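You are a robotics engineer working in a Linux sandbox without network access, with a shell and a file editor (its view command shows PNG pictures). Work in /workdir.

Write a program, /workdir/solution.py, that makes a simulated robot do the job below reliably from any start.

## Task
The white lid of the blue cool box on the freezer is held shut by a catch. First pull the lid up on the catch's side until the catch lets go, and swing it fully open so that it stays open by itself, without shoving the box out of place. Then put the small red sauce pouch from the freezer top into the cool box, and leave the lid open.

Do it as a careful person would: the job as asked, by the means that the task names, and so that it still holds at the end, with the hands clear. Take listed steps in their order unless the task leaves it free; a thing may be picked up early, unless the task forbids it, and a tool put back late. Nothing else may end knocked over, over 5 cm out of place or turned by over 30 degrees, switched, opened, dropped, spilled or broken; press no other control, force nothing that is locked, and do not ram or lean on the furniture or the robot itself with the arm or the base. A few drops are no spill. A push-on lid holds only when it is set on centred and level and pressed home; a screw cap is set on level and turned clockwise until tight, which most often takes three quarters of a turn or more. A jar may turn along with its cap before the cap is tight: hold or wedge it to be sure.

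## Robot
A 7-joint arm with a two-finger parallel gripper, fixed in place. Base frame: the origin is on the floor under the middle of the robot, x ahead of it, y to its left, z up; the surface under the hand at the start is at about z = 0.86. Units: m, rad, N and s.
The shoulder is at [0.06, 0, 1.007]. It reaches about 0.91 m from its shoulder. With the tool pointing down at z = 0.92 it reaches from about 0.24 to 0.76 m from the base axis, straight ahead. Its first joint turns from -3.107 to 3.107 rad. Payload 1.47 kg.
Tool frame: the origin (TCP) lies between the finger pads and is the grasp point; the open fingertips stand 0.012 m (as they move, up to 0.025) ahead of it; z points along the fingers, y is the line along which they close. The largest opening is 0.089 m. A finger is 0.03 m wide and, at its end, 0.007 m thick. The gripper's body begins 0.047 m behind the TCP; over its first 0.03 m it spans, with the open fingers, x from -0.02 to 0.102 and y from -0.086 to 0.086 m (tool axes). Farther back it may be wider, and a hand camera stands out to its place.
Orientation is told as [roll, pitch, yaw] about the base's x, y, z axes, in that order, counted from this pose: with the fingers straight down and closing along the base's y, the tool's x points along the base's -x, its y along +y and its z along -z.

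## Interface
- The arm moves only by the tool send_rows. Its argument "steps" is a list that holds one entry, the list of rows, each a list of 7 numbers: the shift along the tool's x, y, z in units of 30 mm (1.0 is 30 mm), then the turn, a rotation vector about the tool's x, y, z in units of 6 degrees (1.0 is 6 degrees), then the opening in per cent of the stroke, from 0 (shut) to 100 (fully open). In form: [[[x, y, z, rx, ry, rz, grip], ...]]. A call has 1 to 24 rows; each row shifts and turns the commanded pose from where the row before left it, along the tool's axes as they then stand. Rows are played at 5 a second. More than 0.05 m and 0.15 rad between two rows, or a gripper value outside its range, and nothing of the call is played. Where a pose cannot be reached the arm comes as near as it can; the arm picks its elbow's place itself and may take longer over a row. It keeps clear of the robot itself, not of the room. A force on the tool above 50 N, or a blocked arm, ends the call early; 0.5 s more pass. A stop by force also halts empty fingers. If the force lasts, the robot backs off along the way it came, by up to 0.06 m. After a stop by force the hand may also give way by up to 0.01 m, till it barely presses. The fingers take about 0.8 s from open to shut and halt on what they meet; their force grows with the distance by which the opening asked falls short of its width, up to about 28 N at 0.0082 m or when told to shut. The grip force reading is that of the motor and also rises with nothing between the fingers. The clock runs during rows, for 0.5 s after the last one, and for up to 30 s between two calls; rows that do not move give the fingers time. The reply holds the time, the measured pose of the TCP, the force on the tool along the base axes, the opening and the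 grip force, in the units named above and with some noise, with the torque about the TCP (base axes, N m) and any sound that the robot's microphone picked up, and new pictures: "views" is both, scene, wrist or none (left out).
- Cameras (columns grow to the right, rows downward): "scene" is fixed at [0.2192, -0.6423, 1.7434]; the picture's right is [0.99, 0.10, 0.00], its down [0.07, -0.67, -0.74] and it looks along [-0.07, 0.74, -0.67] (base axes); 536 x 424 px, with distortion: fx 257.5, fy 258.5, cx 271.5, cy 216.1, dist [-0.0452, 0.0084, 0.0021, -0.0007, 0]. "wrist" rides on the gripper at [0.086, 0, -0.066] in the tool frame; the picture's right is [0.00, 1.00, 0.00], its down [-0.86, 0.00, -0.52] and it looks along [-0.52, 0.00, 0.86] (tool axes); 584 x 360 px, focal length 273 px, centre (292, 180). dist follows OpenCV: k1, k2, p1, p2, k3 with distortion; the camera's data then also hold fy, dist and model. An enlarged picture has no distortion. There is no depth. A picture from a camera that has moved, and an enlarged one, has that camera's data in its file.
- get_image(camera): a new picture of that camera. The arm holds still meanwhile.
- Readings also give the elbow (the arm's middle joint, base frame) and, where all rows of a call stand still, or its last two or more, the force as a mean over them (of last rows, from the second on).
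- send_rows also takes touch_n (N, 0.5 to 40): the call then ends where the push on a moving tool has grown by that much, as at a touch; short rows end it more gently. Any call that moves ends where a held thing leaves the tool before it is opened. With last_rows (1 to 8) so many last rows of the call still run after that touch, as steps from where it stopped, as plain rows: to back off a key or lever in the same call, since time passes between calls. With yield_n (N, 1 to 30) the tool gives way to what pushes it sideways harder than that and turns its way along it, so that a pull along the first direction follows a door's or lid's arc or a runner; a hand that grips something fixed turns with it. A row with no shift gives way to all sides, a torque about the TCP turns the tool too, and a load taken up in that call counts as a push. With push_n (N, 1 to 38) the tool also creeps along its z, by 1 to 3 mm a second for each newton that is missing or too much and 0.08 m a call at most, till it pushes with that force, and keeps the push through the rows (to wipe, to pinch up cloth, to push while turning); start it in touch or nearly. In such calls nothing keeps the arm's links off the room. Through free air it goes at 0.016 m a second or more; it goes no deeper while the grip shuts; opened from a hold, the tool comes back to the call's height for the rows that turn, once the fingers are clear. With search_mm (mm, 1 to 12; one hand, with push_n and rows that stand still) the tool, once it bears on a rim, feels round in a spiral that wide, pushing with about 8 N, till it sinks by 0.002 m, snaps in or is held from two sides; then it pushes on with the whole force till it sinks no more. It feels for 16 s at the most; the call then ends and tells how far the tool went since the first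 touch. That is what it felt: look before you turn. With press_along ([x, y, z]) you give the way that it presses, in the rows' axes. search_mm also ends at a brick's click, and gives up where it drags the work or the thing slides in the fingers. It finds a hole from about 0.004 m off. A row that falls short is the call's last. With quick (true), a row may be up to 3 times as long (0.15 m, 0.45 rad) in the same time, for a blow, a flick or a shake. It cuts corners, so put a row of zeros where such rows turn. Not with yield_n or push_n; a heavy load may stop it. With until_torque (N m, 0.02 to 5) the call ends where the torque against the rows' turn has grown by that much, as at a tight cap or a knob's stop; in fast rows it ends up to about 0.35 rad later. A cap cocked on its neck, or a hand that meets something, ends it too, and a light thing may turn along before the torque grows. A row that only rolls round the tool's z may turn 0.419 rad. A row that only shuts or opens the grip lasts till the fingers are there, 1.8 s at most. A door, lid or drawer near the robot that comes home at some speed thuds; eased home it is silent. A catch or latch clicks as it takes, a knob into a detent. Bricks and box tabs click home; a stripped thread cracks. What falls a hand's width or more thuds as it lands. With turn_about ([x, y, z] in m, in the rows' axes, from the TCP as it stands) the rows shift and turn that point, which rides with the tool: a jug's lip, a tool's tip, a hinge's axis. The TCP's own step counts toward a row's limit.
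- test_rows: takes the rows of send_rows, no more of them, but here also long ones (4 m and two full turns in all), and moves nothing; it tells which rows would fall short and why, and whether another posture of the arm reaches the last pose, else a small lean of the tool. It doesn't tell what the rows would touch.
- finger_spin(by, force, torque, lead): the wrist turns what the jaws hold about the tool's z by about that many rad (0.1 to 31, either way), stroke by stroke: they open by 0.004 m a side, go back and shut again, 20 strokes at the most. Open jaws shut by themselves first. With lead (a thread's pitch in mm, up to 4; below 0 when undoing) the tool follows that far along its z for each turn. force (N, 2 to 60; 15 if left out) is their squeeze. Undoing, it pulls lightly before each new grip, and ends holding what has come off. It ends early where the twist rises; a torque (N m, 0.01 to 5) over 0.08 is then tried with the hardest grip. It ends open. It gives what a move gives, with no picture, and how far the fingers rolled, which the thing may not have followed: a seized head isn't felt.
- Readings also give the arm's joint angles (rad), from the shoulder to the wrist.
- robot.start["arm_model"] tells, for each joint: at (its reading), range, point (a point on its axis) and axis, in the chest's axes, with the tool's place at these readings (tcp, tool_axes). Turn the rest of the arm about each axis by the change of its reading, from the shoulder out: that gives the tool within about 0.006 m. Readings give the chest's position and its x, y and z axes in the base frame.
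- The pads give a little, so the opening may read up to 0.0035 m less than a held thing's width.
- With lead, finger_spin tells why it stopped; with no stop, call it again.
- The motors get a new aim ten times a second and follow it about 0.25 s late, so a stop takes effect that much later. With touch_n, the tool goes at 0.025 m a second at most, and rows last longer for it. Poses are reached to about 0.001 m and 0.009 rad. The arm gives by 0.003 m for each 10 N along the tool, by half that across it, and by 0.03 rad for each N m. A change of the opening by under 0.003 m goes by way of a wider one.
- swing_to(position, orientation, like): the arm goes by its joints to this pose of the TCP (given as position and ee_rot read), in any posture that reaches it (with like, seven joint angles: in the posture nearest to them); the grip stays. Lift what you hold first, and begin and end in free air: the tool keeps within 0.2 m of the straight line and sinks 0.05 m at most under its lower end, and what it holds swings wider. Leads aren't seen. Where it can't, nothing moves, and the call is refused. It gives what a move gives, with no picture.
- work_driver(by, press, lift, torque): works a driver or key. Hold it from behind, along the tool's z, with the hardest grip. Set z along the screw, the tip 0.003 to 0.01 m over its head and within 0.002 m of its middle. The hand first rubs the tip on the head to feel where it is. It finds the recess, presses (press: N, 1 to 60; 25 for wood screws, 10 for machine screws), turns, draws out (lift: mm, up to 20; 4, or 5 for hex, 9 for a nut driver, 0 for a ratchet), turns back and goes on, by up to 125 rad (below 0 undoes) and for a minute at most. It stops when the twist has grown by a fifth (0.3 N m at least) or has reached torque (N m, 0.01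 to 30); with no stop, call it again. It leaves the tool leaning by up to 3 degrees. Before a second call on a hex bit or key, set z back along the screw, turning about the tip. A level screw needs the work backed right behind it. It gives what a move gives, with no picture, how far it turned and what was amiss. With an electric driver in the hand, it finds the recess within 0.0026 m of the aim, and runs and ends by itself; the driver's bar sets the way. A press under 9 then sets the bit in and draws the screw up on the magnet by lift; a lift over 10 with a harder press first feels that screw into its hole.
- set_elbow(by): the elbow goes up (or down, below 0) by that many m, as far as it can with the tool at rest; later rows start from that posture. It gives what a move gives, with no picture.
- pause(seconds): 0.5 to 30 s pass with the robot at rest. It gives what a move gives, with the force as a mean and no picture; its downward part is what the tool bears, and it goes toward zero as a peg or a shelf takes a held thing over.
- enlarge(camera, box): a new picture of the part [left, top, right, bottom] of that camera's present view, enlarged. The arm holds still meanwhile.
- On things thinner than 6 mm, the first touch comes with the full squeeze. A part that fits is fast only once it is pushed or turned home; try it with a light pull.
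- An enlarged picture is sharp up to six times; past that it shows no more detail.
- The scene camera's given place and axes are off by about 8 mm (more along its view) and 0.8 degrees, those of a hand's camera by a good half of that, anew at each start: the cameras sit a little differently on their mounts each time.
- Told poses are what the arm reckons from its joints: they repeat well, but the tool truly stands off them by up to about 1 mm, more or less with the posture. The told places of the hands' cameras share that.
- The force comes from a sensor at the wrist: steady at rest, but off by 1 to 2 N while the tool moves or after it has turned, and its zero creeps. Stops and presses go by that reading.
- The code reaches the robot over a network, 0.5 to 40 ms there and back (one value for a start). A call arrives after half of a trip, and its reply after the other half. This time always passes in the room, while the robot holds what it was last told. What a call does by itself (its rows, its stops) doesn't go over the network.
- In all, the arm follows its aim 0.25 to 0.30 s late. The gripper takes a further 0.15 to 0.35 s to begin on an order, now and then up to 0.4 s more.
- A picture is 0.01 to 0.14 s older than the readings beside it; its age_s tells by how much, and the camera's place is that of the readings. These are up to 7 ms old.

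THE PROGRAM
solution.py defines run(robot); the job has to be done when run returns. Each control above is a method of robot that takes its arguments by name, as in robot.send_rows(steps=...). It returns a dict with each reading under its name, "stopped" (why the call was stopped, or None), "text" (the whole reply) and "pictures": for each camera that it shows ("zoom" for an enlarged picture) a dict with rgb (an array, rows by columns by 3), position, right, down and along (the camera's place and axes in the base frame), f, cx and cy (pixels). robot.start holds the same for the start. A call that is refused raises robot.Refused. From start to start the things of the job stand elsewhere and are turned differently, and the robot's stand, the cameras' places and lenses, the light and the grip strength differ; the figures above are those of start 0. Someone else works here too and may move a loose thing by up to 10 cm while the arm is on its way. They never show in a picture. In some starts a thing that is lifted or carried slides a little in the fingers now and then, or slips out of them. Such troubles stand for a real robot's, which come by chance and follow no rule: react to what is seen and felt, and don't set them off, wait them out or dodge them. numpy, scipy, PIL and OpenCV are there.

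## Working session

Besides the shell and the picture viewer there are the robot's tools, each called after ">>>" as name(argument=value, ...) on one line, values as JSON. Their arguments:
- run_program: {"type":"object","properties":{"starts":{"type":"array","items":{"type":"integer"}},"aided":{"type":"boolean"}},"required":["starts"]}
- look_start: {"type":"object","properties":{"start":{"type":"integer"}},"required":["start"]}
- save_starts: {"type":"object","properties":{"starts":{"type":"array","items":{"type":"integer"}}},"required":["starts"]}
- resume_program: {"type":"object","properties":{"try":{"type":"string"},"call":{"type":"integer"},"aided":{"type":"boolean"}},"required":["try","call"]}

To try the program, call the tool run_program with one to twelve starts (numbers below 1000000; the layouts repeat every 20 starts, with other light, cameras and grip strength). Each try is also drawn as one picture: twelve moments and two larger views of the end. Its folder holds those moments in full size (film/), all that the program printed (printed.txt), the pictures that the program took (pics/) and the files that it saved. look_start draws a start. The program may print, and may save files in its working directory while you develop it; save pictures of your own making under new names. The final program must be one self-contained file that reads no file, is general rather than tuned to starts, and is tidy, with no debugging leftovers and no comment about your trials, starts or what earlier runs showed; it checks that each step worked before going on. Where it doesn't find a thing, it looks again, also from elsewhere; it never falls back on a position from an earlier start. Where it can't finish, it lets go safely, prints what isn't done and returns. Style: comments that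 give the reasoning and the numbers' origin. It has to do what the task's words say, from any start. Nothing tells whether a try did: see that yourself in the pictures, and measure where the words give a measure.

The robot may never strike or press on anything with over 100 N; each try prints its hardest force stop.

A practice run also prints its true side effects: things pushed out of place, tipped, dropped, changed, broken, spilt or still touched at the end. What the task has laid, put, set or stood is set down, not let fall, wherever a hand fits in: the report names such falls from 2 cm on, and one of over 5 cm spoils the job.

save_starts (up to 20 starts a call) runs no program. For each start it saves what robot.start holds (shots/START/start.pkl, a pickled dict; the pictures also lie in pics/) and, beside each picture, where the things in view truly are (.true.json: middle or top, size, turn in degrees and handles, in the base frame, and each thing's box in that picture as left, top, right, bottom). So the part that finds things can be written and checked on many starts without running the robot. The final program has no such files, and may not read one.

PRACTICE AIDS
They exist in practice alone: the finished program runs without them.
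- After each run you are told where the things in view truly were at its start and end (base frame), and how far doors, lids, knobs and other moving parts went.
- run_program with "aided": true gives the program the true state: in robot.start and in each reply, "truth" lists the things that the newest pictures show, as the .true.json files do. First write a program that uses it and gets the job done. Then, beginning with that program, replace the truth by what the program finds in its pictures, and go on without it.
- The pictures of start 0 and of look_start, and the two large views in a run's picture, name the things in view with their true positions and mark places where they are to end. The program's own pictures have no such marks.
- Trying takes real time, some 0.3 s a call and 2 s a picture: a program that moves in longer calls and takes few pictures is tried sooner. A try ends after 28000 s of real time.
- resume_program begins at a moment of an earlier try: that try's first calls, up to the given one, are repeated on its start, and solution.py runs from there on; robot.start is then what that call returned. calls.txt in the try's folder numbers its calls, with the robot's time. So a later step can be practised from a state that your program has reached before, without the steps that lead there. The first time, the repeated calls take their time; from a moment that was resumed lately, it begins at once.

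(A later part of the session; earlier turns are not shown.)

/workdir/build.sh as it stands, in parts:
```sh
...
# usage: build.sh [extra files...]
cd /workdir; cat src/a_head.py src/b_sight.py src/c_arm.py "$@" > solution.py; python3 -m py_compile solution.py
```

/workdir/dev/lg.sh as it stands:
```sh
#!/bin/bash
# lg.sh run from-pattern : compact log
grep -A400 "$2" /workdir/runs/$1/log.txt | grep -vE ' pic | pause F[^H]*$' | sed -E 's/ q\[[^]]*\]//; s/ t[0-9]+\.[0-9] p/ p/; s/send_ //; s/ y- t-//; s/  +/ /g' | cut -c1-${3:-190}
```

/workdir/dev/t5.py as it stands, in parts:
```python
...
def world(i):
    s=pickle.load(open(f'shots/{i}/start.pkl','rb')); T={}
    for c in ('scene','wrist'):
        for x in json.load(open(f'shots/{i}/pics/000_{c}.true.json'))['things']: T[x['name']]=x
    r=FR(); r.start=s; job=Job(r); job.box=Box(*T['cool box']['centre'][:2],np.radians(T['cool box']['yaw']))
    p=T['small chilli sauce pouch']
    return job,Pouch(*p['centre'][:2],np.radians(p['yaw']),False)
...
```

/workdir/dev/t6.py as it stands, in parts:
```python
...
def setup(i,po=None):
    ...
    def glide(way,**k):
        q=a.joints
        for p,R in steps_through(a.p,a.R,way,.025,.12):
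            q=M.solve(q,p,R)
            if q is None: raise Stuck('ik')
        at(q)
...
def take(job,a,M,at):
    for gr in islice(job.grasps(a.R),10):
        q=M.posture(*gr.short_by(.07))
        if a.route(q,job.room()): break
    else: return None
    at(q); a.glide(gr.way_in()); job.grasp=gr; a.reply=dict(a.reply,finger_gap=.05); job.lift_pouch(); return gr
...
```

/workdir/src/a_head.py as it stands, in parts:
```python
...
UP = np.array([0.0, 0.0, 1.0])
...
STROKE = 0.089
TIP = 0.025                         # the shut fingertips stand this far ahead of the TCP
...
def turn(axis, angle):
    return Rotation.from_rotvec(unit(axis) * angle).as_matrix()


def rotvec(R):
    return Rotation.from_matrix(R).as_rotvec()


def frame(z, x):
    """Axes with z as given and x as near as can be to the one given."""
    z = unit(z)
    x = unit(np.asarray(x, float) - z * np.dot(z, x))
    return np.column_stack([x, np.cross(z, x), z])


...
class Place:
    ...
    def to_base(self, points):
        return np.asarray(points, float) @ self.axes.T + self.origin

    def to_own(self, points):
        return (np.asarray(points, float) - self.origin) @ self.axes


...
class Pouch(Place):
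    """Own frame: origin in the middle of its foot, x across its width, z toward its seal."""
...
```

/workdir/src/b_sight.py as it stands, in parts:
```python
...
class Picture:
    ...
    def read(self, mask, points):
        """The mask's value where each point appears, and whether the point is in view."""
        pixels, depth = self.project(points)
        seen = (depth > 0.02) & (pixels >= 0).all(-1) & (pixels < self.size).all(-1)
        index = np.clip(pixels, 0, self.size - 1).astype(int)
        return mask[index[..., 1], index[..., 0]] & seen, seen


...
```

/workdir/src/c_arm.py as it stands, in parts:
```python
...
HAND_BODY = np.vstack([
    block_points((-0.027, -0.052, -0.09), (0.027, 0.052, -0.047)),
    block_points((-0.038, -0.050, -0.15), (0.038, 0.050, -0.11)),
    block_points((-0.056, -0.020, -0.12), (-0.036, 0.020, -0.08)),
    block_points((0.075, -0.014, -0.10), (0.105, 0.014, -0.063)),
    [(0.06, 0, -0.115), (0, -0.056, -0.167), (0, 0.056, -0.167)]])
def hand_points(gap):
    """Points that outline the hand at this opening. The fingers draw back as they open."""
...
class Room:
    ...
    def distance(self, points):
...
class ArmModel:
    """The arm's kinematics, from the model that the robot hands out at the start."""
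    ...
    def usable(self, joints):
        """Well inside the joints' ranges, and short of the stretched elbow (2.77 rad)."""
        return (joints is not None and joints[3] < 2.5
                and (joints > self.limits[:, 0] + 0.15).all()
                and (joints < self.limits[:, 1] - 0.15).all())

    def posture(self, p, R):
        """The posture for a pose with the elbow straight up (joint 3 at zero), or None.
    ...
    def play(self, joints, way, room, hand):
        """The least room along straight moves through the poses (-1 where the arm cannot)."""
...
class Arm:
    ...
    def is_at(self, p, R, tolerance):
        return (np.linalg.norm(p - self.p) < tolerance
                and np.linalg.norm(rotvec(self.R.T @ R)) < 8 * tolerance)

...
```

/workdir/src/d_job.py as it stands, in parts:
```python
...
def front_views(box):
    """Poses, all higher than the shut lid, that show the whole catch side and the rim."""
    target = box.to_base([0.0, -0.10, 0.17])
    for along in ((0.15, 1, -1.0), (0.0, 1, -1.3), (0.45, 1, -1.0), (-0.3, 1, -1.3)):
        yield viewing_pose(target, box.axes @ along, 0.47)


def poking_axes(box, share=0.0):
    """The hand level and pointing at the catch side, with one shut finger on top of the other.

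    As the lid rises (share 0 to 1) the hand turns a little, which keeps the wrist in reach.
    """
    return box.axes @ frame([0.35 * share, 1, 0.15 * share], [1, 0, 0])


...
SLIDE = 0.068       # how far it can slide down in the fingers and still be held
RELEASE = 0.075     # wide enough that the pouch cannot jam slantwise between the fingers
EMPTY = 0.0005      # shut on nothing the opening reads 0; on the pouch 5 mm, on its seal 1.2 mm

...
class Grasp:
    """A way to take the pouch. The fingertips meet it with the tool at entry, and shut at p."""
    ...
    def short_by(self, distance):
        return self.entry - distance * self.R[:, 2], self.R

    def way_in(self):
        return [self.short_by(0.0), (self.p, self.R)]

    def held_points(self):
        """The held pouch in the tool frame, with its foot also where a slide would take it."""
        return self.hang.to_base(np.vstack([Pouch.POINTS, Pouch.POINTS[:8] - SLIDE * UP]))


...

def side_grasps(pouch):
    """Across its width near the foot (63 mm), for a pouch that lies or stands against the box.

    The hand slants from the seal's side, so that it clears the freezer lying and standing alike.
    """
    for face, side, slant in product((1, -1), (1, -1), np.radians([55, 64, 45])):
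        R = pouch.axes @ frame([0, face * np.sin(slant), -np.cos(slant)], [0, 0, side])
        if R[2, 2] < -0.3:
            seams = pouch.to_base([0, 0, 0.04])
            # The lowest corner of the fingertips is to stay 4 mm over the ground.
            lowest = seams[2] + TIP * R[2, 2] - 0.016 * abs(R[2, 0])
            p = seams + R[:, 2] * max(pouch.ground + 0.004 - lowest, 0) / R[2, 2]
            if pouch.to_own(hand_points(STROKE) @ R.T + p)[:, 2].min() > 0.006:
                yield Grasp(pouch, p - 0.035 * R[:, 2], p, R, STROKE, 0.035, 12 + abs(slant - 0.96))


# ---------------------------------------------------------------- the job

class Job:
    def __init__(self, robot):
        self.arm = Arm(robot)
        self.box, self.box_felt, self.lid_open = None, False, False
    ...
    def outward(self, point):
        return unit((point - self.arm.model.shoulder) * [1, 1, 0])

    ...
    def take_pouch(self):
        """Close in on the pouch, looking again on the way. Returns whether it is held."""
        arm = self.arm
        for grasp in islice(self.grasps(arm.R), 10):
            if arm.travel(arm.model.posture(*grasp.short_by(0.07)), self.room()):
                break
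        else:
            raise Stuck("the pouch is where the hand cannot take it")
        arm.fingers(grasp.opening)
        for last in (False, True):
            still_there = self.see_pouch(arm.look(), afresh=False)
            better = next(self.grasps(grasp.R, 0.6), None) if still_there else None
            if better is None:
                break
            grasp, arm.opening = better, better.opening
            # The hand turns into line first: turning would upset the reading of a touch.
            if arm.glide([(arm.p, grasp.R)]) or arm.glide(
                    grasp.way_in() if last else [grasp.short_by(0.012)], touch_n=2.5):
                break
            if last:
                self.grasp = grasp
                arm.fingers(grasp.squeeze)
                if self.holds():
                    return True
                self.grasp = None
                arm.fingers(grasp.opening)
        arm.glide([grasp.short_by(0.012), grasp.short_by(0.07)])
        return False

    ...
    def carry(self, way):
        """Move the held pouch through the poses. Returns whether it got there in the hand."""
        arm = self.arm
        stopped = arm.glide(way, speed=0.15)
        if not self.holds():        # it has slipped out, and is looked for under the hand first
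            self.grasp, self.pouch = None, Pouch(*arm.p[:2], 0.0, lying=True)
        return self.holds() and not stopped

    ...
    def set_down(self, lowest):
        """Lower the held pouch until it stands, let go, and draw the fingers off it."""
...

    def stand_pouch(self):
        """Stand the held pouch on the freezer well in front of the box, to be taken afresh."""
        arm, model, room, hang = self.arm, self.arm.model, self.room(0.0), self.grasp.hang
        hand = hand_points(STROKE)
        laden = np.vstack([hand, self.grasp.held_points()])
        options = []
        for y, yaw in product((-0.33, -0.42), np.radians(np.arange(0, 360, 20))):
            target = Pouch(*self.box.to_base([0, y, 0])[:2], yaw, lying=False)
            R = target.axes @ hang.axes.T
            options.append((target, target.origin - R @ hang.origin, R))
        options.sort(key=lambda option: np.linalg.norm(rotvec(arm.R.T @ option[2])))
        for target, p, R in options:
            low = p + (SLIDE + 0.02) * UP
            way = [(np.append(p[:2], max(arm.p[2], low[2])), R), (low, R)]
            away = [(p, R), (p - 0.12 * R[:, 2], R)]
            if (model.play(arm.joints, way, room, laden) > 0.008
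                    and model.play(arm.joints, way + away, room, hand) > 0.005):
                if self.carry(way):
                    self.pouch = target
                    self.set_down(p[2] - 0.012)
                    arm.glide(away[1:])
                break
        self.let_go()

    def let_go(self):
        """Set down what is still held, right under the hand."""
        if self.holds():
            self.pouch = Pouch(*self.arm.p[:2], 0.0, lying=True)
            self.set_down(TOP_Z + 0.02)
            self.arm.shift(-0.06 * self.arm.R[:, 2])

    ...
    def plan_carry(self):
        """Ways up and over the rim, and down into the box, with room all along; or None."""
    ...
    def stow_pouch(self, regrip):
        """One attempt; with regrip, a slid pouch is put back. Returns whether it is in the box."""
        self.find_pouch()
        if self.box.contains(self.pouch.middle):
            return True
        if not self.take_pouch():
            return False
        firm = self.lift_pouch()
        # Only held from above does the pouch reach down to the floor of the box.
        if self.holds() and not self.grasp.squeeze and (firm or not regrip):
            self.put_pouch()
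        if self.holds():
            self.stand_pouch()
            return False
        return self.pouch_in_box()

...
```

>>> run_program(starts=[24,50,65,60,61,62,63,64,66,67,68,69], aided=true)

```text
start 24: the program ran to its end; ended at 166 s after 109 calls; force stops 0; side effects: none; picture: runs/014_start24/film.png
truly, at the start (base frame, m): cool box lid middle [0.589, -0.127, 1.187], turned to -0.0 degrees (shut 0.0, open 105.0); small chilli sauce pouch middle [0.338, -0.432, 0.92], turned 49.0 degrees; cool box middle [0.59, -0.127, 1.005], turned -45.0 degrees; cool box handle middle [0.684, -0.029, 1.085], turned to -96.0 degrees (shut -96.0, open 96.0)
truly, at the end (base frame, m): cool box lid middle [0.729, 0.014, 1.268], turned to 105.0 degrees (shut 0.0, open 105.0); small chilli sauce pouch middle [0.606, -0.114, 0.947]; cool box middle [0.59, -0.128, 1.005], turned -45.0 degrees
truly, parts that move: cool box lid turns from 0 (shut) to 105 (open) degrees: -0 at the start, -0 to 105 on the way, 105 at the end; cool box handle turns from -96 (shut) to 96 (open) degrees: -96 at the start, -96 to -96 on the way, -96 at the end; left carton flap turns from 0 (shut) to 190 (open) degrees: 234.1 at the start, 234.1 to 234.1 on the way, 234.1 at the end; left freezer lid turns from 0 (shut) to 56 (open) degrees: -0 at the start, -0 to -0 on the way, -0 at the end

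start 50: the program ran to its end; ended at 122 s after 75 calls; force stops 0; side effects: none; picture: runs/014_start50/film.png
truly, at the start (base frame, m): cool box lid middle [0.456, 0.277, 1.187], turned to -0.0 degrees (shut 0.0, open 105.0); small chilli sauce pouch middle [0.474, -0.259, 0.92], turned -60.0 degrees; cool box middle [0.458, 0.278, 1.005], turned 0.0 degrees
truly, at the end (base frame, m): cool box lid middle [0.455, 0.475, 1.268], turned to 105.0 degrees (shut 0.0, open 105.0); small chilli sauce pouch middle [0.434, 0.287, 0.947]; cool box middle [0.458, 0.277, 1.005], turned 0.0 degrees
truly, parts that move: cool box lid turns from 0 (shut) to 105 (open) degrees: -0 at the start, -0 to 105 on the way, 105 at the end; cool box handle turns from -96 (shut) to 96 (open) degrees: -96 at the start, -96 to -96 on the way, -96 at the end; left carton flap turns from 0 (shut) to 190 (open) degrees: 234.1 at the start, 234.1 to 234.1 on the way, 234.1 at the end; front carton flap turns from 0 (shut) to 190 (open) degrees: 255.9 at the start, 255.9 to 255.9 on the way, 255.9 at the end; left chest thermostat dial turns from 0 (shut) to 180 (open) degrees: 90 at the start, 90 to 90 on the way, 90 at the end

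start 65: the program ran to its end; ended at 203 s after 134 calls; force stops 0; side effects: none; picture: runs/014_start65/film.png
truly, at the start (base frame, m): cool box lid middle [0.456, 0.427, 1.187], turned to -0.0 degrees (shut 0.0, open 105.0); small chilli sauce pouch middle [0.511, 0.252, 0.92], turned 4.0 degrees; cool box middle [0.458, 0.428, 1.005], turned 0.0 degrees
truly, at the end (base frame, m): cool box lid middle [0.455, 0.625, 1.268], turned to 105.0 degrees (shut 0.0, open 105.0); cool box middle [0.458, 0.427, 1.005], turned 0.0 degrees
truly, parts that move: cool box lid turns from 0 (shut) to 105 (open) degrees: -0 at the start, -0 to 105 on the way, 105 at the end; left freezer lid turns from 0 (shut) to 56 (open) degrees: -0 at the start, -0 to -0 on the way, -0 at the end; left chest thermostat dial turns from 0 (shut) to 180 (open) degrees: 90 at the start, 90 to 90 on the way, 90 at the end; cool box handle turns from -96 (shut) to 96 (open) degrees: -96 at the start, -96 to -96 on the way, -96 at the end

start 60: the program ran to its end; ended at 137 s after 83 calls; force stops 0; side effects: none; picture: runs/014_start60/film.png
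truly, at the start (base frame, m): cool box lid middle [0.506, 0.277, 1.187], turned to -0.0 degrees (shut 0.0, open 105.0); small chilli sauce pouch middle [0.522, 0.095, 0.92], turned -163.0 degrees; cool box middle [0.508, 0.278, 1.005], turned 0.0 degrees
truly, at the end (base frame, m): cool box lid middle [0.505, 0.475, 1.268], turned to 105.0 degrees (shut 0.0, open 105.0); cool box middle [0.508, 0.277, 1.005], turned 0.0 degrees
truly, parts that move: cool box lid turns from 0 (shut) to 105 (open) degrees: -0 at the start, -0 to 105 on the way, 105 at the end; cool box handle turns from -96 (shut) to 96 (open) degrees: -96 at the start, -96 to -96 on the way, -96 at the end; left freezer lid turns from 0 (shut) to 56 (open) degrees: -0 at the start, -0 to -0 on the way, -0 at the end; left chest thermostat dial turns from 0 (shut) to 180 (open) degrees: 90 at the start, 90 to 90 on the way, 90 at the end

start 61: the program ran to its end; ended at 221 s after 149 calls; force stops 0; side effects: none; picture: runs/014_start61/film.png
truly, at the start (base frame, m): cool box lid middle [0.518, -0.127, 1.187], turned to -0.0 degrees (shut 0.0, open 105.0); small chilli sauce pouch middle [0.239, -0.514, 0.92], turned -45.0 degrees; cool box middle [0.52, -0.127, 1.005], turned -45.0 degrees; cool box handle middle [0.613, -0.029, 1.085], turned to -96.0 degrees (shut -96.0, open 96.0)
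truly, at the end (base frame, m): cool box lid middle [0.658, 0.014, 1.268], turned to 105.0 degrees (shut 0.0, open 105.0); small chilli sauce pouch middle [0.516, -0.116, 0.947]; cool box middle [0.519, -0.128, 1.005], turned -45.0 degrees
truly, parts that move: cool box lid turns from 0 (shut) to 105 (open) degrees: -0 at the start, -0 to 105 on the way, 105 at the end; cool box handle turns from -96 (shut) to 96 (open) degrees: -96 at the start, -96 to -96 on the way, -96 at the end; left carton flap turns from 0 (shut) to 190 (open) degrees: 234.1 at the start, 234.1 to 234.1 on the way, 234.1 at the end; left freezer lid turns from 0 (shut) to 56 (open) degrees: -0 at the start, -0 to -0 on the way, -0 at the end

start 62: the program ran to its end; ended at 118 s after 76 calls; force stops 0; side effects: none; picture: runs/014_start62/film.png
truly, at the start (base frame, m): cool box lid middle [0.518, -0.127, 1.187], turned to -0.0 degrees (shut 0.0, open 105.0); small chilli sauce pouch middle [0.3, -0.424, 0.92], turned 171.0 degrees; cool box middle [0.52, -0.127, 1.005], turned -45.0 degrees; cool box handle middle [0.613, -0.029, 1.085], turned to -96.0 degrees (shut -96.0, open 96.0)
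truly, at the end (base frame, m): cool box lid middle [0.658, 0.014, 1.268], turned to 105.0 degrees (shut 0.0, open 105.0); small chilli sauce pouch middle [0.505, -0.106, 0.947]; cool box middle [0.519, -0.128, 1.005], turned -45.0 degrees
truly, parts that move: cool box lid turns from 0 (shut) to 105 (open) degrees: -0 at the start, -0 to 105 on the way, 105 at the end; cool box handle turns from -96 (shut) to 96 (open) degrees: -96 at the start, -96 to -96 on the way, -96 at the end; left carton flap turns from 0 (shut) to 190 (open) degrees: 234.1 at the start, 234.1 to 234.1 on the way, 234.1 at the end; left freezer lid turns from 0 (shut) to 56 (open) degrees: -0 at the start, -0 to -0 on the way, -0 at the end

start 63: the program ran to its end; ended at 123 s after 78 calls; force stops 0; side effects: none; picture: runs/014_start63/film.png
truly, at the start (base frame, m): cool box lid middle [0.456, 0.277, 1.187], turned to -0.0 degrees (shut 0.0, open 105.0); small chilli sauce pouch middle [0.477, -0.276, 0.92], turned -83.0 degrees; cool box middle [0.458, 0.278, 1.005], turned 0.0 degrees; cool box handle middle [0.454, 0.413, 1.085], turned to -96.0 degrees (shut -96.0, open 96.0)
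truly, at the end (base frame, m): cool box lid middle [0.455, 0.475, 1.268], turned to 105.0 degrees (shut 0.0, open 105.0); small chilli sauce pouch middle [0.451, 0.305, 0.947]; cool box middle [0.458, 0.277, 1.005], turned 0.0 degrees
truly, parts that move: cool box lid turns from 0 (shut) to 105 (open) degrees: -0 at the start, -0 to 105 on the way, 105 at the end; cool box handle turns from -96 (shut) to 96 (open) degrees: -96 at the start, -96 to -96 on the way, -96 at the end; left carton flap turns from 0 (shut) to 190 (open) degrees: 234.1 at the start, 234.1 to 234.1 on the way, 234.1 at the end; front carton flap turns from 0 (shut) to 190 (open) degrees: 255.9 at the start, 255.9 to 255.9 on the way, 255.9 at the end

start 64: the program ran to its end; ended at 141 s after 85 calls; force stops 0; side effects: none; picture: runs/014_start64/film.png
truly, at the start (base frame, m): cool box lid middle [0.589, -0.127, 1.187], turned to -0.0 degrees (shut 0.0, open 105.0); small chilli sauce pouch middle [0.338, -0.432, 0.92], turned 49.0 degrees; cool box middle [0.59, -0.127, 1.005], turned -45.0 degrees; cool box handle middle [0.684, -0.029, 1.085], turned to -96.0 degrees (shut -96.0, open 96.0)
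truly, at the end (base frame, m): cool box lid middle [0.729, 0.014, 1.268], turned to 105.0 degrees (shut 0.0, open 105.0); small chilli sauce pouch middle [0.598, -0.11, 0.947]; cool box middle [0.59, -0.128, 1.005], turned -45.0 degrees
truly, parts that move: cool box lid turns from 0 (shut) to 105 (open) degrees: -0 at the start, -0 to 105 on the way, 105 at the end; cool box handle turns from -96 (shut) to 96 (open) degrees: -96 at the start, -96 to -96 on the way, -96 at the end; left carton flap turns from 0 (shut) to 190 (open) degrees: 234.1 at the start, 234.1 to 234.1 on the way, 234.1 at the end; left freezer lid turns from 0 (shut) to 56 (open) degrees: -0 at the start, -0 to -0 on the way, -0 at the end

start 66: the program ran to its end; ended at 125 s after 79 calls; force stops 0; side effects: none; picture: runs/014_start66/film.png
truly, at the start (base frame, m): cool box lid middle [0.553, -0.162, 1.187], turned to -0.0 degrees (shut 0.0, open 105.0); small chilli sauce pouch middle [0.128, -0.397, 0.92], turned 24.0 degrees; cool box middle [0.555, -0.163, 1.005], turned -45.0 degrees; cool box handle middle [0.649, -0.064, 1.085], turned to -96.0 degrees (shut -96.0, open 96.0)
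truly, at the end (base frame, m): cool box lid middle [0.693, -0.021, 1.268], turned to 105.0 degrees (shut 0.0, open 105.0); small chilli sauce pouch middle [0.574, -0.141, 0.947]; cool box middle [0.555, -0.163, 1.005], turned -45.0 degrees
truly, parts that move: cool box lid turns from 0 (shut) to 105 (open) degrees: -0 at the start, -0 to 105 on the way, 105 at the end; cool box handle turns from -96 (shut) to 96 (open) degrees: -96 at the start, -96 to -96 on the way, -96 at the end; left chest thermostat dial turns from 0 (shut) to 180 (open) degrees: 90 at the start, 90 to 90 on the way, 90 at the end

start 67: the program ran to its end; ended at 136 s after 84 calls; force stops 0; side effects: none; picture: runs/014_start67/film.png
truly, at the start (base frame, m): cool box lid middle [0.553, -0.162, 1.187], turned to -0.0 degrees (shut 0.0, open 105.0); small chilli sauce pouch middle [0.402, -0.353, 0.92], turned 101.0 degrees; cool box middle [0.555, -0.163, 1.005], turned -45.0 degrees; cool box handle middle [0.649, -0.064, 1.085], turned to -96.0 degrees (shut -96.0, open 96.0)
truly, at the end (base frame, m): cool box lid middle [0.693, -0.021, 1.268], turned to 105.0 degrees (shut 0.0, open 105.0); small chilli sauce pouch middle [0.537, -0.138, 0.947]; cool box middle [0.555, -0.163, 1.005], turned -45.0 degrees
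truly, parts that move: cool box lid turns from 0 (shut) to 105 (open) degrees: -0 at the start, -0 to 105 on the way, 105 at the end; cool box handle turns from -96 (shut) to 96 (open) degrees: -96 at the start, -96 to -96 on the way, -96 at the end; left freezer lid turns from 0 (shut) to 56 (open) degrees: -0 at the start, -0 to -0 on the way, -0 at the end

start 68: the program ran to its end; ended at 122 s after 79 calls; force stops 0; side effects: none; picture: runs/014_start68/film.png
truly, at the start (base frame, m): cool box lid middle [0.456, 0.227, 1.187], turned to -0.0 degrees (shut 0.0, open 105.0); small chilli sauce pouch middle [0.485, -0.157, 0.92], turned 33.0 degrees; cool box middle [0.458, 0.228, 1.005], turned 0.0 degrees; cool box handle middle [0.454, 0.363, 1.085], turned to -96.0 degrees (shut -96.0, open 96.0)
truly, at the end (base frame, m): cool box lid middle [0.455, 0.425, 1.268], turned to 105.0 degrees (shut 0.0, open 105.0); small chilli sauce pouch middle [0.438, 0.216, 0.947]; cool box middle [0.458, 0.227, 1.005], turned 0.0 degrees
truly, parts that move: cool box lid turns from 0 (shut) to 105 (open) degrees: -0 at the start, -0 to 105 on the way, 105 at the end; cool box handle turns from -96 (shut) to 96 (open) degrees: -96 at the start, -96 to -96 on the way, -96 at the end; left carton flap turns from 0 (shut) to 190 (open) degrees: 234.1 at the start, 234.1 to 234.1 on the way, 234.1 at the end; left freezer lid turns from 0 (shut) to 56 (open) degrees: -0 at the start, -0 to -0 on the way, -0 at the end

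start 69: the program ran to its end; ended at 119 s after 74 calls; force stops 0; side effects: none; picture: runs/014_start69/film.png
truly, at the start (base frame, m): cool box lid middle [0.506, 0.277, 1.187], turned to -0.0 degrees (shut 0.0, open 105.0); small chilli sauce pouch middle [0.575, -0.002, 0.92], turned 67.0 degrees; cool box middle [0.508, 0.278, 1.005], turned 0.0 degrees
truly, at the end (base frame, m): cool box lid middle [0.505, 0.475, 1.268], turned to 105.0 degrees (shut 0.0, open 105.0); small chilli sauce pouch middle [0.499, 0.262, 0.947]; cool box middle [0.508, 0.277, 1.005], turned 0.0 degrees
truly, parts that move: cool box lid turns from 0 (shut) to 105 (open) degrees: -0 at the start, -0 to 105 on the way, 105 at the end; cool box handle turns from -96 (shut) to 96 (open) degrees: -96 at the start, -96 to -96 on the way, -96 at the end; left freezer lid turns from 0 (shut) to 56 (open) degrees: -0 at the start, -0 to -0 on the way, -0 at the end
```

```bash
cd /workdir && python3 dev/sum.py 014
```

```text
014_start24 touch lift find take raise! pouch=F find take raise set put pouch=T | #53 hand[1, 0, 22]; #54 hand[-1, 1, 120]; #55 STOP stopped in row 1: the held thing left the tool; the commande; #56 hand[0, 0, 199]; #57 hand[-16, 363, 252]; #75 hand[3, -4, 153]; #78 hand[3, -4, 153]; #79 hand[2, -2, 95]; #82 hand[2, -2, 95]; #83 hand[2, -1, 23]; #89 hand[3, 0, 24]
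014_start50 touch lift find take raise set put pouch=T | #50 hand[-3, 0, 22]; #55 hand[-2, 0, 23]
014_start60 touch lift find take raise set put pouch=T | #59 hand[-1, 9, 22]; #60 hand[0, 0, 24]; #65 hand[-2, -1, 26]
014_start61 touch lift find take raise! set stand find take raise! pouch=F find take raise set put pouch=T | #19 REFUSED it found no way there; nothing moved; #20 REFUSED it found no way there; nothing moved; #62 hand[2, 0, 22]; #63 hand[2, -1, 75]; #86 hand[5, -3, 153]; #89 hand[5, -3, 153]; #90 hand[3, -4, 95]; #93 hand[3, -4, 95]; #94 hand[4, -4, 23]; #96 hand[5, -3, 121]; #96 STOP stopped in row 5: the held thing left the tool; the commande; #98 hand[51, 15, 219]; #99 hand[-123, 133, 270]; #100 hand[-294, 291, 259]; #117 hand[5, -3, 153]; #120 hand[6, -3, 153]; #121 hand[4, -4, 95]; #124 hand[4, -4, 95]; #125 hand[5, -4, 22]; #131 hand[6, 0, 24]
014_start62 touch lift find take raise set put pouch=T | #11 REFUSED it found no way there; nothing moved; #53 hand[-3, 0, 22]; #58 hand[-3, 0, 23]
014_start63 touch lift find take raise set put pouch=T | #51 hand[-3, 0, 22]; #57 hand[-1, 1, 22]
014_start64 touch lift find take raise set put pouch=T | #61 hand[-1, 0, 22]; #66 hand[-1, -1, 22]
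014_start65 touch lift find take! find take raise put set stand find take raise set put pouch=T | #49 hand[-1, 9, 23]; #50 hand[-40, 21, 149]; #66 hand[-5, 30, 145]; #69 hand[0, 30, 145]; #70 hand[-1, 30, 87]; #73 hand[-2, 31, 87]; #74 hand[-1, 7, 23]; #76 hand[0, 3, 28]; #99 hand[-2, -2, 154]; #102 hand[-2, -2, 154]; #103 hand[-3, 0, 96]; #106 hand[-2, 0, 96]; #107 hand[-2, 0, 24]; #113 hand[-3, -2, 24]
014_start66 touch lift find take raise set put pouch=T | #11 REFUSED it found no way there; nothing moved; #53 hand[-3, 0, 22]; #58 hand[-3, 1, 23]
014_start67 touch lift find take raise set put pouch=T | #60 hand[-5, 3, 22]; #65 hand[-5, 0, 23]
014_start68 touch lift find take raise set put pouch=T | #10 REFUSED it found no way there; nothing moved; #56 hand[-5, 1, 22]; #61 hand[-4, 2, 22]
014_start69 touch lift find take raise set put pouch=T | #51 hand[-1, 0, 22]; #56 hand[-2, 1, 22]
```

```bash
cd /workdir && dev/lg.sh 014_start24 '#52 ' 170| head -9; echo; dev/lg.sh 014_start61 '#61 ' 170 | head -14; echo ...;  dev/lg.sh 014_start61 '#93 ' 170 | head -8; echo; dev/lg.sh 014_start65 '#45 ' 170 | head -10;  echo ...; dev/lg.sh 014_start65 '#73 ' 170 | head -18
```

```text
 #52 p[ 0.339 -0.43 0.943] F[-0.1, -0.2, 0.1] gap 0.0502 pouch [0.338, -0.432, 0.92] y49.0 t0
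 #53 p[ 0.339 -0.43 0.943] F[-0.2, 0.0, 0.2] gap 0.0076 pouch [0.338, -0.431, 0.921] INHAND [ 1. -0. 22.]
>> take_pouch (0.4s) True
 #54 p[ 0.338 -0.429 1.04 ] F[-0.1, -0.2, -0.2] gap 0.0000 pouch [0.338, -0.429, 0.92] INHAND [ -1. 1. 120.]
>> carry (0.0s) False
 #55 p[ 0.339 -0.429 1.04 ] F[0.0, 0.1, 0.0] gap 0.0000 pouch [0.339, -0.429, 0.92] INHAND [ -1. -0. 120.] STOP stopped in row 1: the held thing left the tool; the comman
>> lift_pouch (0.0s) False
 #56 swing p[ 0.34 -0.429 1.119] F[0.1, -0.1, 0.1] gap 0.0000 pouch [0.339, -0.429, 0.92] INHAND [ -0. 0. 199.]
 #57 swing p[ 0.582 -0.234 1.234] F[-0.7, 0.4, -0.3] gap 0.0000 pouch [0.339, -0.429, 0.92] INHAND [-16. 363. 252.]

 #61 p[ 0.235 -0.515 0.943] F[0.1, 0.0, 0.1] gap 0.0499 pouch [0.239, -0.514, 0.92] y-45.0 t0
 #62 p[ 0.235 -0.515 0.943] F[0.2, -0.1, -0.2] gap 0.0090 pouch [0.237, -0.516, 0.921] INHAND [ 2. -0. 22.]
>> take_pouch (0.3s) True
 #63 p[ 0.235 -0.515 1.04 ] F[-0.1, 0.0, -1.9] gap 0.0016 pouch [0.237, -0.515, 0.965] INHAND [ 2. -1. 75.]
>> carry (0.0s) True
>> lift_pouch (0.0s) False
 #64 p[ 0.295 -0.368 1.032] F[-0.1, -0.2, -1.6] gap 0.0016 pouch [0.294, -0.371, 0.958] INHAND [ 1. 3. 74.]
>> carry (0.0s) True
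 #65 pause F[0.06, 0.08, -1.57] pouch [0.295, -0.368, 0.957] INHAND [-0. 1. 74.]
 #66 p[ 0.295 -0.368 0.993] F[-0.3, 0.0, 0.7] gap 0.0016 pouch [0.296, -0.368, 0.92] INHAND [ 1. -1. 73.] STOP stopped in row 10: the force on the tool changed by as much
 #67 pause F[-0.32, -0.04, 0.46] pouch [0.296, -0.368, 0.92] INHAND [ 0. -1. 73.]
 #68 p[ 0.295 -0.368 0.993] F[-0.1, -0.4, -0.3] gap 0.0749 pouch [0.293, -0.366, 0.92]
 #70 p[ 0.295 -0.368 1.033] F[-0.1, 0.0, -0.1] gap 0.0749 pouch [0.293, -0.366, 0.92]
>> set_down (0.0s) None
...
 #93 p[ 0.288 -0.367 1.015] F[0.2, -0.1, 0.4] gap 0.0496 pouch [0.293, -0.366, 0.92] INHAND [ 3. -4. 95.]
 #94 p[ 0.287 -0.367 0.943] F[-0.1, 0.3, 0.1] gap 0.0496 pouch [0.293, -0.366, 0.92] INHAND [ 4. -4. 23.]
 #95 p[ 0.287 -0.367 0.943] F[0.4, 0.3, 0.1] gap 0.0083 pouch [0.291, -0.369, 0.921] INHAND [ 4. -1. 22.]
>> take_pouch (0.3s) True
 #96 p[ 0.287 -0.366 1.041] F[0.0, -0.2, -0.2] gap 0.0000 pouch [0.293, -0.367, 0.92] INHAND [ 5. -3. 121.] STOP stopped in row 5: the held thing left the tool; the comma
>> carry (0.0s) False
 #97 p[ 0.287 -0.367 1.039] F[0.0, 0.1, -0.1] gap 0.0000 pouch [0.293, -0.367, 0.92] INHAND [ 5. -4. 119.]
>> lift_pouch (0.0s) False

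 #45 p[0.516 0.233 1.009] F[-0.2, -0.2, 0.0] gap 0.0500 pouch [0.511, 0.252, 0.92] y4.0 t0
>> fit_pouch (0.1s) [0.513 0.252] 8.6 ERR [2.3 0.3 4.6] miss [[-5, 2], [-5, -2], [-6, -2]]
 #48 p[0.516 0.233 1.009] F[-0.4, 0.0, -0.1] gap 0.0500 pouch [0.511, 0.252, 0.92] y4.0 t0
 #49 p[0.514 0.252 0.944] F[0.2, -0.6, 0.9] gap 0.0500 pouch [0.512, 0.256, 0.92] INHAND [-1. 9. 23.] STOP stopped in row 4: the force on the tool changed by as much a
 #50 p[0.52 0.203 1.058] F[0.2, 0.0, -0.4] gap 0.0500 pouch [0.471, 0.257, 0.92] INHAND [-40. 21. 149.]
>> take_pouch (0.4s) False
>> stow_pouch (0.5s) False
 #51 p[0.52 0.203 1.058] F[0.1, -0.1, 0.0] gap 0.0888 pouch [0.47, 0.258, 0.92]
 #52 swing p[0.495 0.137 1.113] F[0.1, -0.6, 0.6] gap 0.0888 pouch [0.47, 0.258, 0.92]
 #53 swing p[0.462 0.085 1.184] F[0.4, -1.0, 0.9] gap 0.0888 pouch [0.47, 0.258, 0.92]
...
 #73 p[0.474 0.238 1.01 ] F[-0.1, -0.2, 0.4] gap 0.0500 pouch [0.47, 0.258, 0.92] INHAND [-2. 31. 87.]
 #74 p[0.472 0.252 0.943] F[0.0, 0.1, -0.3] gap 0.0500 pouch [0.47, 0.258, 0.92] INHAND [-1. 7. 23.]
 #75 p[0.472 0.252 0.943] F[-0.1, 0.1, -0.1] gap 0.0076 pouch [0.471, 0.262, 0.919] INHAND [-0. 4. 26.]
>> take_pouch (0.4s) True
 #76 p[0.474 0.168 1.041] F[0.0, 0.0, -1.7] gap 0.0071 pouch [0.473, 0.181, 1.015] INHAND [ 0. 3. 28.]
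>> carry (0.0s) True
>> lift_pouch (0.0s) True
>> plan_carry (0.8s) None
>> put_pouch (0.8s) None
 #77 p[0.463 0.092 1.031] F[0.1, -0.1, -1.5] gap 0.0071 pouch [0.463, 0.104, 1.005] INHAND [ 1. 4. 29.]
>> carry (0.0s) True
 #78 pause F[0.03, 0.02, -1.63] pouch [0.463, 0.104, 1.005] INHAND [ 0. 4. 29.]
 #79 p[0.463 0.092 0.945] F[-0.2, 0.1, 0.2] gap 0.0069 pouch [0.463, 0.105, 0.918] INHAND [ 0. 4. 30.] STOP stopped in row 20: the force on the tool changed by as much 
 #80 pause F[-0.06, -0.03, 0.18] pouch [0.463, 0.105, 0.918] INHAND [ 0. 4. 30.]
 #81 p[0.462 0.092 0.945] F[0.1, 0.1, -0.1] gap 0.0752 pouch [0.456, 0.107, 0.919]
 #83 p[0.462 0.071 0.979] F[0.5, 0.2, -0.4] gap 0.0752 pouch [0.456, 0.107, 0.919]
>> set_down (0.0s) None
 #85 p[0.461 0.028 1.045] F[0.2, 0.1, -0.3] gap 0.0752 pouch [0.456, 0.107, 0.919]
```

```bash
cd /workdir && head -c 1500 runs/014_start61/calls.txt; echo; sed -n 60,66p runs/014_start61/calls.txt | cut -c1-300; for d in runs/014_*; do echo -n "$d: "; grep -B1 'take_pouch.*True' $d/log.txt | grep -oE 'gap 0\.0[0-9]+' | cut -c8- | tr '\n' ' '; echo; done
```

```text
1 1.8 s send_rows
2 3.5 s send_rows
3 4.5 s pause
4 4.5 s get_image
5 4.5 s get_image
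6 10.3 s send_rows
7 11.3 s pause
8 11.3 s get_image
9 11.3 s get_image
10 19.6 s send_rows
11 20.6 s pause
12 20.6 s get_image
13 20.7 s get_image
14 27.8 s send_rows
15 29.3 s swing_to
16 30.7 s swing_to
17 32.1 s swing_to
18 33.8 s swing_to
19 35.1 s swing_to
20 36.4 s swing_to
21 37.4 s pause
22 37.4 s get_image
23 39.8 s send_rows
24 41.4 s swing_to
25 42.9 s swing_to
26 43.9 s pause
27 43.9 s get_image
28 48.5 s send_rows
29 52.9 s send_rows
30 53.7 s send_rows
31 54.8 s pause
32 56.4 s send_rows
33 57.5 s pause
34 62.9 s send_rows
35 68.2 s send_rows
36 69.6 s send_rows
37 71.2 s send_rows
38 73.5 s send_rows
39 75.2 s swing_to
40 76.6 s swing_to
41 78.1 s swing_to
42 79.1 s pause
43 79.1 s get_image
44 80.5 s send_rows
45 81.9 s swing_to
46 83.4 s swing_to
47 84.8 s swing_to
48 85.8 s pause
49 85.8 s get_image
50 87.4 s swing_to
51 89.3 s send_rows
52 90.3 s pause
53 90.3 s get_image
54 91.2 s send_rows
55 94.1 s send_rows
56 95.1 s pause
57 95.1 s get_image
58 96.0 s send_rows
59 99.4 s send_rows
60 101.6 s send_rows
61 103.1 s send_rows
62 105.1 s send_rows
63 106.2 s pause
64 108.8 s send_rows
65 109.9 s pause
66 112.0 s send_rows
67 113.1 s pause
68 114.5 s send_rows
69 115.6 s pause
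70 116.6 s send_rows
71 118.3 s send_rows
72 119.7 s swing_to
73 121.0 s swing_to
74 122.4 s swing_to
75 123.4 s pause
76 123.4 s get_image
77 124.8 s send_rows
78 126.2 s swing_to
79 127.7 s swing_t
60 101.6 s send_rows
61 103.1 s send_rows
62 105.1 s send_rows
63 106.2 s pause
64 108.8 s send_rows
65 109.9 s pause
66 112.0 s send_rows
runs/014_start24: 076 073 
runs/014_start50: 068 
runs/014_start60: 076 
runs/014_start61: 090 083 083 
runs/014_start62: 067 
runs/014_start63: 072 
runs/014_start64: 068 
runs/014_start65: 076 060 
runs/014_start66: 054 
runs/014_start67: 065 
runs/014_start68: 064 
runs/014_start69: 066 
```

```bash
cd /workdir && python3 - <<'EOF'
s=open('src/d_job.py').read()
i=s.index("def side_grasps(pouch):"); j=s.index("# ---------------------------------------------------------------- the job")
s=s[:i]+'''def side_grasps(pouch):
    """Across its width near the foot (63 mm), for a pouch that lies or stands against the box.

    Slanted from the seal's side by up to 73 degrees, the hand clears the freezer whether the
    pouch lies or stands. At 99 it is upright over a lying pouch, and can only shift and turn it.
    """
    for face, side, slant, roll in product((1, -1), (1, -1), (55, 64, 45, 73, 99), (0, 20, -20)):
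        R = (pouch.axes @ turn(UP, np.radians(roll)) @ turn([face, 0, 0], np.radians(slant))
             @ frame(-UP, [0, side, 0]))
        if R[2, 2] > -0.3:
            continue
        seams = pouch.to_base([0, 0, 0.04])
        # The lowest corner of the fingertips, open or squeezing, stays 4 mm over the ground.
        tips = np.vstack([hand_points(gap)[len(HAND_BODY):] for gap in (STROKE, SQUEEZE)])
        p = seams + R[:, 2] * max(pouch.ground + 0.004 - seams[2] - (tips @ R[2]).min(), 0) / R[2, 2]
        stands = pouch.to_own(hand_points(STROKE) @ R.T + p)[:, 2].min() > 0.006 and slant < 90
        cost = 12 + abs(slant - 58) / 15 + abs(roll) / 5 + (0 if stands else 6)
        yield Grasp(pouch, p - 0.035 * R[:, 2], p, R, STROKE, SQUEEZE, cost)


'''+s[j:]
s=s.replace("EMPTY = 0.0005 ","SQUEEZE = 0.035     # the opening asked across its width: a firm hold that does not fold it\nEMPTY = 0.0005 ")
i=s.index("    def stand_pouch(self):"); j=s.index("    def let_go(self):")
s=s[:i]+'''    def places_to_rest(self):
        """For the held pouch: places well in front of the box, with the tool's pose at each.

        Standing comes first. Else it is laid with its seal away from the robot, since from
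        there the hand stands it up without having to roll over.
        """
        hang, places = self.grasp.hang, []
        for y, degrees in product((-0.33, -0.42), range(-180, 180, 20)):
            spot = self.box.to_base([-0.03, y, 0])
            yaw = np.arctan2(*self.outward(spot)[1::-1]) + np.radians(90 + degrees)
            for lying in (False, True):
                pouch = Pouch(*spot[:2], yaw, lying)
                R = pouch.axes @ hang.axes.T
                cost = 4 + abs(degrees) if lying else np.linalg.norm(rotvec(self.arm.R.T @ R))
                places.append((cost, pouch, pouch.origin - R @ hang.origin, R))
        return [place[1:] for place in sorted(places, key=lambda place: place[0])]

    def rest_pouch(self):
        """Put the held pouch back on the freezer, where it is easier to take afresh."""
        arm, model, room = self.arm, self.arm.model, self.room(0.0)
        hand = hand_points(STROKE)
        laden = np.vstack([hand, self.grasp.held_points()])
        for pouch, p, R in self.places_to_rest():
            low = p + (SLIDE + 0.02) * UP
            way = [(np.append(p[:2], max(arm.p[2], low[2])), R), (low, R)]
            away = [(p, R), (p - 0.10 * R[:, 2], R)]
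            if (room.distance(hand @ R.T + p).min() > 0.003
                    and model.play(arm.joints, way, room, laden) > 0.008
                    and model.play(arm.joints, way + away, room, hand) > 0.003):
                if self.carry(way):
                    self.pouch = pouch
                    self.set_down(p[2] - 0.012)
                    arm.glide(away[1:])
                break
        self.let_go()

'''+s[j:]
s=s.replace("self.stand_pouch()","self.rest_pouch()")
s=s.replace('''            # The hand turns into line first: turning would upset the reading of a touch.
            if arm.glide([(arm.p, grasp.R)]) or arm.glide(
                    grasp.way_in() if last else [grasp.short_by(0.012)], touch_n=2.5):
                break
''','''            way = grasp.way_in() if last else [grasp.short_by(0.012)]
            # The hand turns into line first: turning would upset the reading of a touch.
            arm.glide([(arm.p, grasp.R)]) or arm.glide(way, touch_n=2.5)
            if not arm.is_at(*way[-1], 0.008):
                break
''')
open('src/d_job.py','w').write(s)
c=open('src/c_arm.py').read()
c=c.replace('''        """Well inside the joints' ranges, and short of the stretched elbow (2.77 rad)."""
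        return (joints is not None and joints[3] < 2.5
''','''        """Well inside the joints' ranges, the elbow neither folded nor stretched (2.77 rad)."""
        return (joints is not None and 0.6 < joints[3] < 2.5
''')
open('src/c_arm.py','w').write(c)
EOF
sed -i 's/stand_pouch/rest_pouch/' dev/sum.py
cat > dev/t13.py <<'EOF'
exec(open('dev/t6.py').read().split("\nif __name__")[0])
from multiprocessing import Pool
def one(k):
    rng=np.random.default_rng(k); i=k%20; lying=int(sys.argv[1])
    x,y,yaw=rng.uniform(-.14,.12),rng.uniform(-.6,-.15),rng.uniform(0,2*np.pi)
    if len(sys.argv)>3: y=rng.uniform(-.3,-.15)
    mk=lambda b:Pouch(*b.to_base([x,y,0])[:2],yaw+b.numbers[2],lying)
    t0=time.process_time(); res=[]
    for n in range(4):
        job,a,M,at=setup(i,mk)
        if n==0:
            gap=-job.box.to_own(job.pouch.to_base(Pouch.POINTS))[:,1].max()-.122; r=np.hypot(*job.pouch.middle[:2])
            if gap<0: return None
        try:
            gr=take(job,a,M,at)
            if gr is None: res.append('NOGRASP'); break
            if not gr.squeeze and job.plan_carry() is not None: res.append('ok'); break
            done=[]; job.set_down=lambda z:(done.append(a.joints),setattr(job,'grasp',None)); job.let_go=lambda:None; job.rest_pouch()
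            if not done: res.append('NOREST'); break
            res.append('lay' if job.pouch.lying else 'stand'); po=job.pouch; mk=lambda b:po
        except Stuck as e: res.append('ERR'+str(e)); break
    return ' '.join(res),i,round(x,2),round(y,2),int(np.degrees(yaw)),round(gap,3),round(r,2),round(time.process_time()-t0,1)
R=[r for r in Pool(2).map(one,range(int(sys.argv[2]))) if r]
from collections import Counter
print(Counter(r[0] for r in R), 'max cpu',max(r[-1] for r in R))
for r in sorted(R,key=lambda r:(r[0],r[4]))[:400]:
    if not r[0].endswith('ok'): print(*r)
EOF
OMP_NUM_THREADS=1 python3 dev/t13.py 1 200 | head -50
```

```text
multiprocessing.pool.RemoteTraceback: 
"""
Traceback (most recent call last):
  File "/workdir/dev/t13.py", line 10, in one
    job,a,M,at=setup(i,mk)
               ~~~~~^^^^^^
  File "<string>", line 5, in setup
  File "<string>", line 4, in at
  File "<string>", line 496, in pose
TypeError: unsupported operand type(s) for -: 'NoneType' and 'float'
"""

The above exception was the direct cause of the following exception:

Traceback (most recent call last):
  File "/workdir/dev/t13.py", line 23, in <module>
    R=[r for r in Pool(2).map(one,range(int(sys.argv[2]))) if r]
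                  ~~~~~~~~~~~^^^^^^^^^^^^^^^^^^^^^^^^^^^^^
TypeError: unsupported operand type(s) for -: 'NoneType' and 'float'
```

```bash
cd /workdir && cat > dev/t14.py <<'EOF'
exec(open('dev/t5.py').read().split("\nif __name__")[0])
ArmModel.usable=lambda self,j:(j is not None and j[3]<2.5 and (j>self.limits[:,0]+.15).all() and (j<self.limits[:,1]-.15).all())
seen=set()
for i in range(20):
    job,_=world(i); M=job.arm.model; key=tuple(job.box.numbers.round(2))
    if key in seen: continue
    seen.add(key); print(i,key[0],key[1],key[2])
    for p,R in front_views(job.box): print('    ',p,M.posture(p,R))
    for d in (.12,.08): print('   poke',M.posture(job.box.to_base([0,-.128-d-TIP,.275]),poking_axes(job.box)))
EOF
python3 dev/t14.py | head -70; cat runs/01[1-4]_*/log.txt | grep -oE 'q\[[^]]*\]' | tr -d 'q[],' | awk '{print $4}' | sort -n | uniq -c | head
```

```text
0 0.51 0.28 0.0
     [ 0.46 -0.11  1.26] [-0.84  0.16  0.    1.49  1.21  2.21 -1.85]
     [ 0.51 -0.08  1.3 ] [-0.69  0.38  0.    1.02  1.23  2.27 -1.66]
     [ 0.39 -0.09  1.25] [-1.05 -0.26  0.    2.    1.22  2.13 -1.91]
     [ 0.58 -0.07  1.29] None
   poke [-0.56  0.23  0.    1.86  1.27  2.05 -0.59]
   poke [-0.48  0.17  0.    1.94  1.31  1.98 -0.59]
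1 0.52 -0.13 -0.79
     [ 0.22 -0.37  1.26] [-1.74  0.21  0.    1.42  1.19  2.33 -1.88]
     [ 0.27 -0.38  1.3 ] [-1.58  0.41  0.    0.98  1.23  2.38 -1.69]
     [ 0.17 -0.3   1.25] [-1.97 -0.18  0.    1.91  1.17  2.26 -1.96]
     [ 0.33 -0.43  1.29] None
   poke [-1.46  0.23  0.    1.86  1.19  2.15 -0.63]
   poke [-1.39  0.15  0.    1.96  1.23  2.08 -0.63]
3 0.46 0.28 0.0
     [ 0.41 -0.11  1.26] [-0.92  0.04  0.    1.62  1.17  2.29 -1.91]
     [ 0.46 -0.08  1.3 ] [-0.75  0.21  0.    1.24  1.18  2.31 -1.75]
     [ 0.34 -0.09  1.25] [-1.19 -0.33  0.    2.06  1.18  2.27 -1.95]
     [ 0.53 -0.07  1.29] None
   poke [-0.62  0.1   0.    2.02  1.21  2.09 -0.64]
   poke [-0.54  0.03  0.    2.1   1.26  2.02 -0.64]
4 0.59 -0.13 -0.79
     [ 0.29 -0.37  1.26] [-1.59  0.18  0.    1.46  1.23  2.18 -1.83]
     [ 0.34 -0.38  1.3 ] [-1.44  0.43  0.    0.96  1.24  2.25 -1.63]
     [ 0.24 -0.3   1.25] [-1.78 -0.25  0.    2.    1.24  2.08 -1.89]
     [ 0.4  -0.43  1.29] None
   poke [-1.32  0.27  0.    1.81  1.29  2.03 -0.57]
   poke [-1.24  0.21  0.    1.9   1.33  1.96 -0.58]
5 0.46 0.43 0.0
     [0.41 0.04 1.26] [-0.63 -0.32  0.    2.01  1.25  2.   -1.82]
     [0.46 0.07 1.3 ] [-0.45 -0.11  0.    1.64  1.18  2.   -1.7 ]
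     [0.34 0.06 1.25] [-0.89 -0.8   0.    2.42  1.33  2.01 -1.72]
     [0.53 0.08 1.29] [-0.34  0.42  0.    0.99  1.25  2.22 -1.64]
   poke [-0.27 -0.11  0.    2.27  1.42  1.79 -0.61]
   poke [-0.15 -0.14  0.    2.3   1.49  1.7  -0.6 ]
6 0.56 -0.16 -0.79
     [ 0.25 -0.41  1.26] [-1.66  0.33  0.    1.26  1.24  2.26 -1.8 ]
     [ 0.3  -0.41  1.3 ] [-1.52  0.68  0.    0.58  1.36  2.36 -1.49]
     [ 0.2  -0.34  1.25] [-1.85 -0.11  0.    1.85  1.22  2.15 -1.91]
     [ 0.36 -0.46  1.29] None
   poke [-1.4   0.36  0.    1.69  1.26  2.11 -0.56]
   poke [-1.33  0.29  0.    1.79  1.28  2.05 -0.57]
8 0.46 0.23 0.0
     [ 0.41 -0.16  1.26] [-0.99  0.19  0.    1.43  1.17  2.36 -1.9 ]
     [ 0.46 -0.13  1.3 ] [-0.83  0.37  0.    1.02  1.22  2.41 -1.72]
     [ 0.34 -0.14  1.25] [-1.24 -0.18  0.    1.91  1.15  2.31 -1.98]
     [ 0.53 -0.12  1.29] None
   poke [-0.71  0.2   0.    1.89  1.16  2.17 -0.65]
   poke [-0.64  0.12  0.    1.99  1.2   2.11 -0.65]
12 0.51 0.33 0.0
     [ 0.46 -0.06  1.26] [-0.76  0.03  0.    1.65  1.22  2.13 -1.85]
     [ 0.51 -0.03  1.3 ] [-0.6   0.24  0.    1.22  1.2   2.17 -1.69]
     [ 0.39 -0.04  1.25] [-0.96 -0.41  0.    2.14  1.26  2.06 -1.86]
     [ 0.58 -0.02  1.29] None
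   poke [-0.46  0.15  0.    1.96  1.32  1.96 -0.59]
   poke [-0.38  0.1   0.    2.03  1.36  1.89 -0.59]
15 0.23 0.56 0.79
     [0.48 0.25 1.26] [ 0.03  0.36  0.    1.23  1.27  2.15 -1.75]
     [0.48 0.3  1.3 ] None
     [0.41 0.2  1.25] [-0.12 -0.12  0.    1.87  1.27  2.   -1.87]
     [0.53 0.36 1.29] None
   poke [ 0.28  0.44  0.    1.58  1.33  2.02 -0.5 ]
   poke [ 0.35  0.37  0.    1.67  1.36  1.96 -0.52]
19 0.3 0.48 0.79
     [0.55 0.18 1.26] [-0.1   0.87  0.    0.46  1.47  2.34 -1.47]
     [0.56 0.23 1.3 ] None
     [0.48 0.13 1.25] [-0.26  0.17  0.    1.53  1.25  2.14 -1.86]
     [0.61 0.29 1.29] None
   poke [ 0.12  0.64  0.    1.27  1.31  2.19 -0.43]
   poke [ 0.18  0.55  0.    1.41  1.31  2.12 -0.47]
      1 0.4
     23 0.5
      8 0.6
     25 0.7
     30 0.8
     48 0.9
     70 1.0
    184 1.1
    129 1.2
     94 1.3
```

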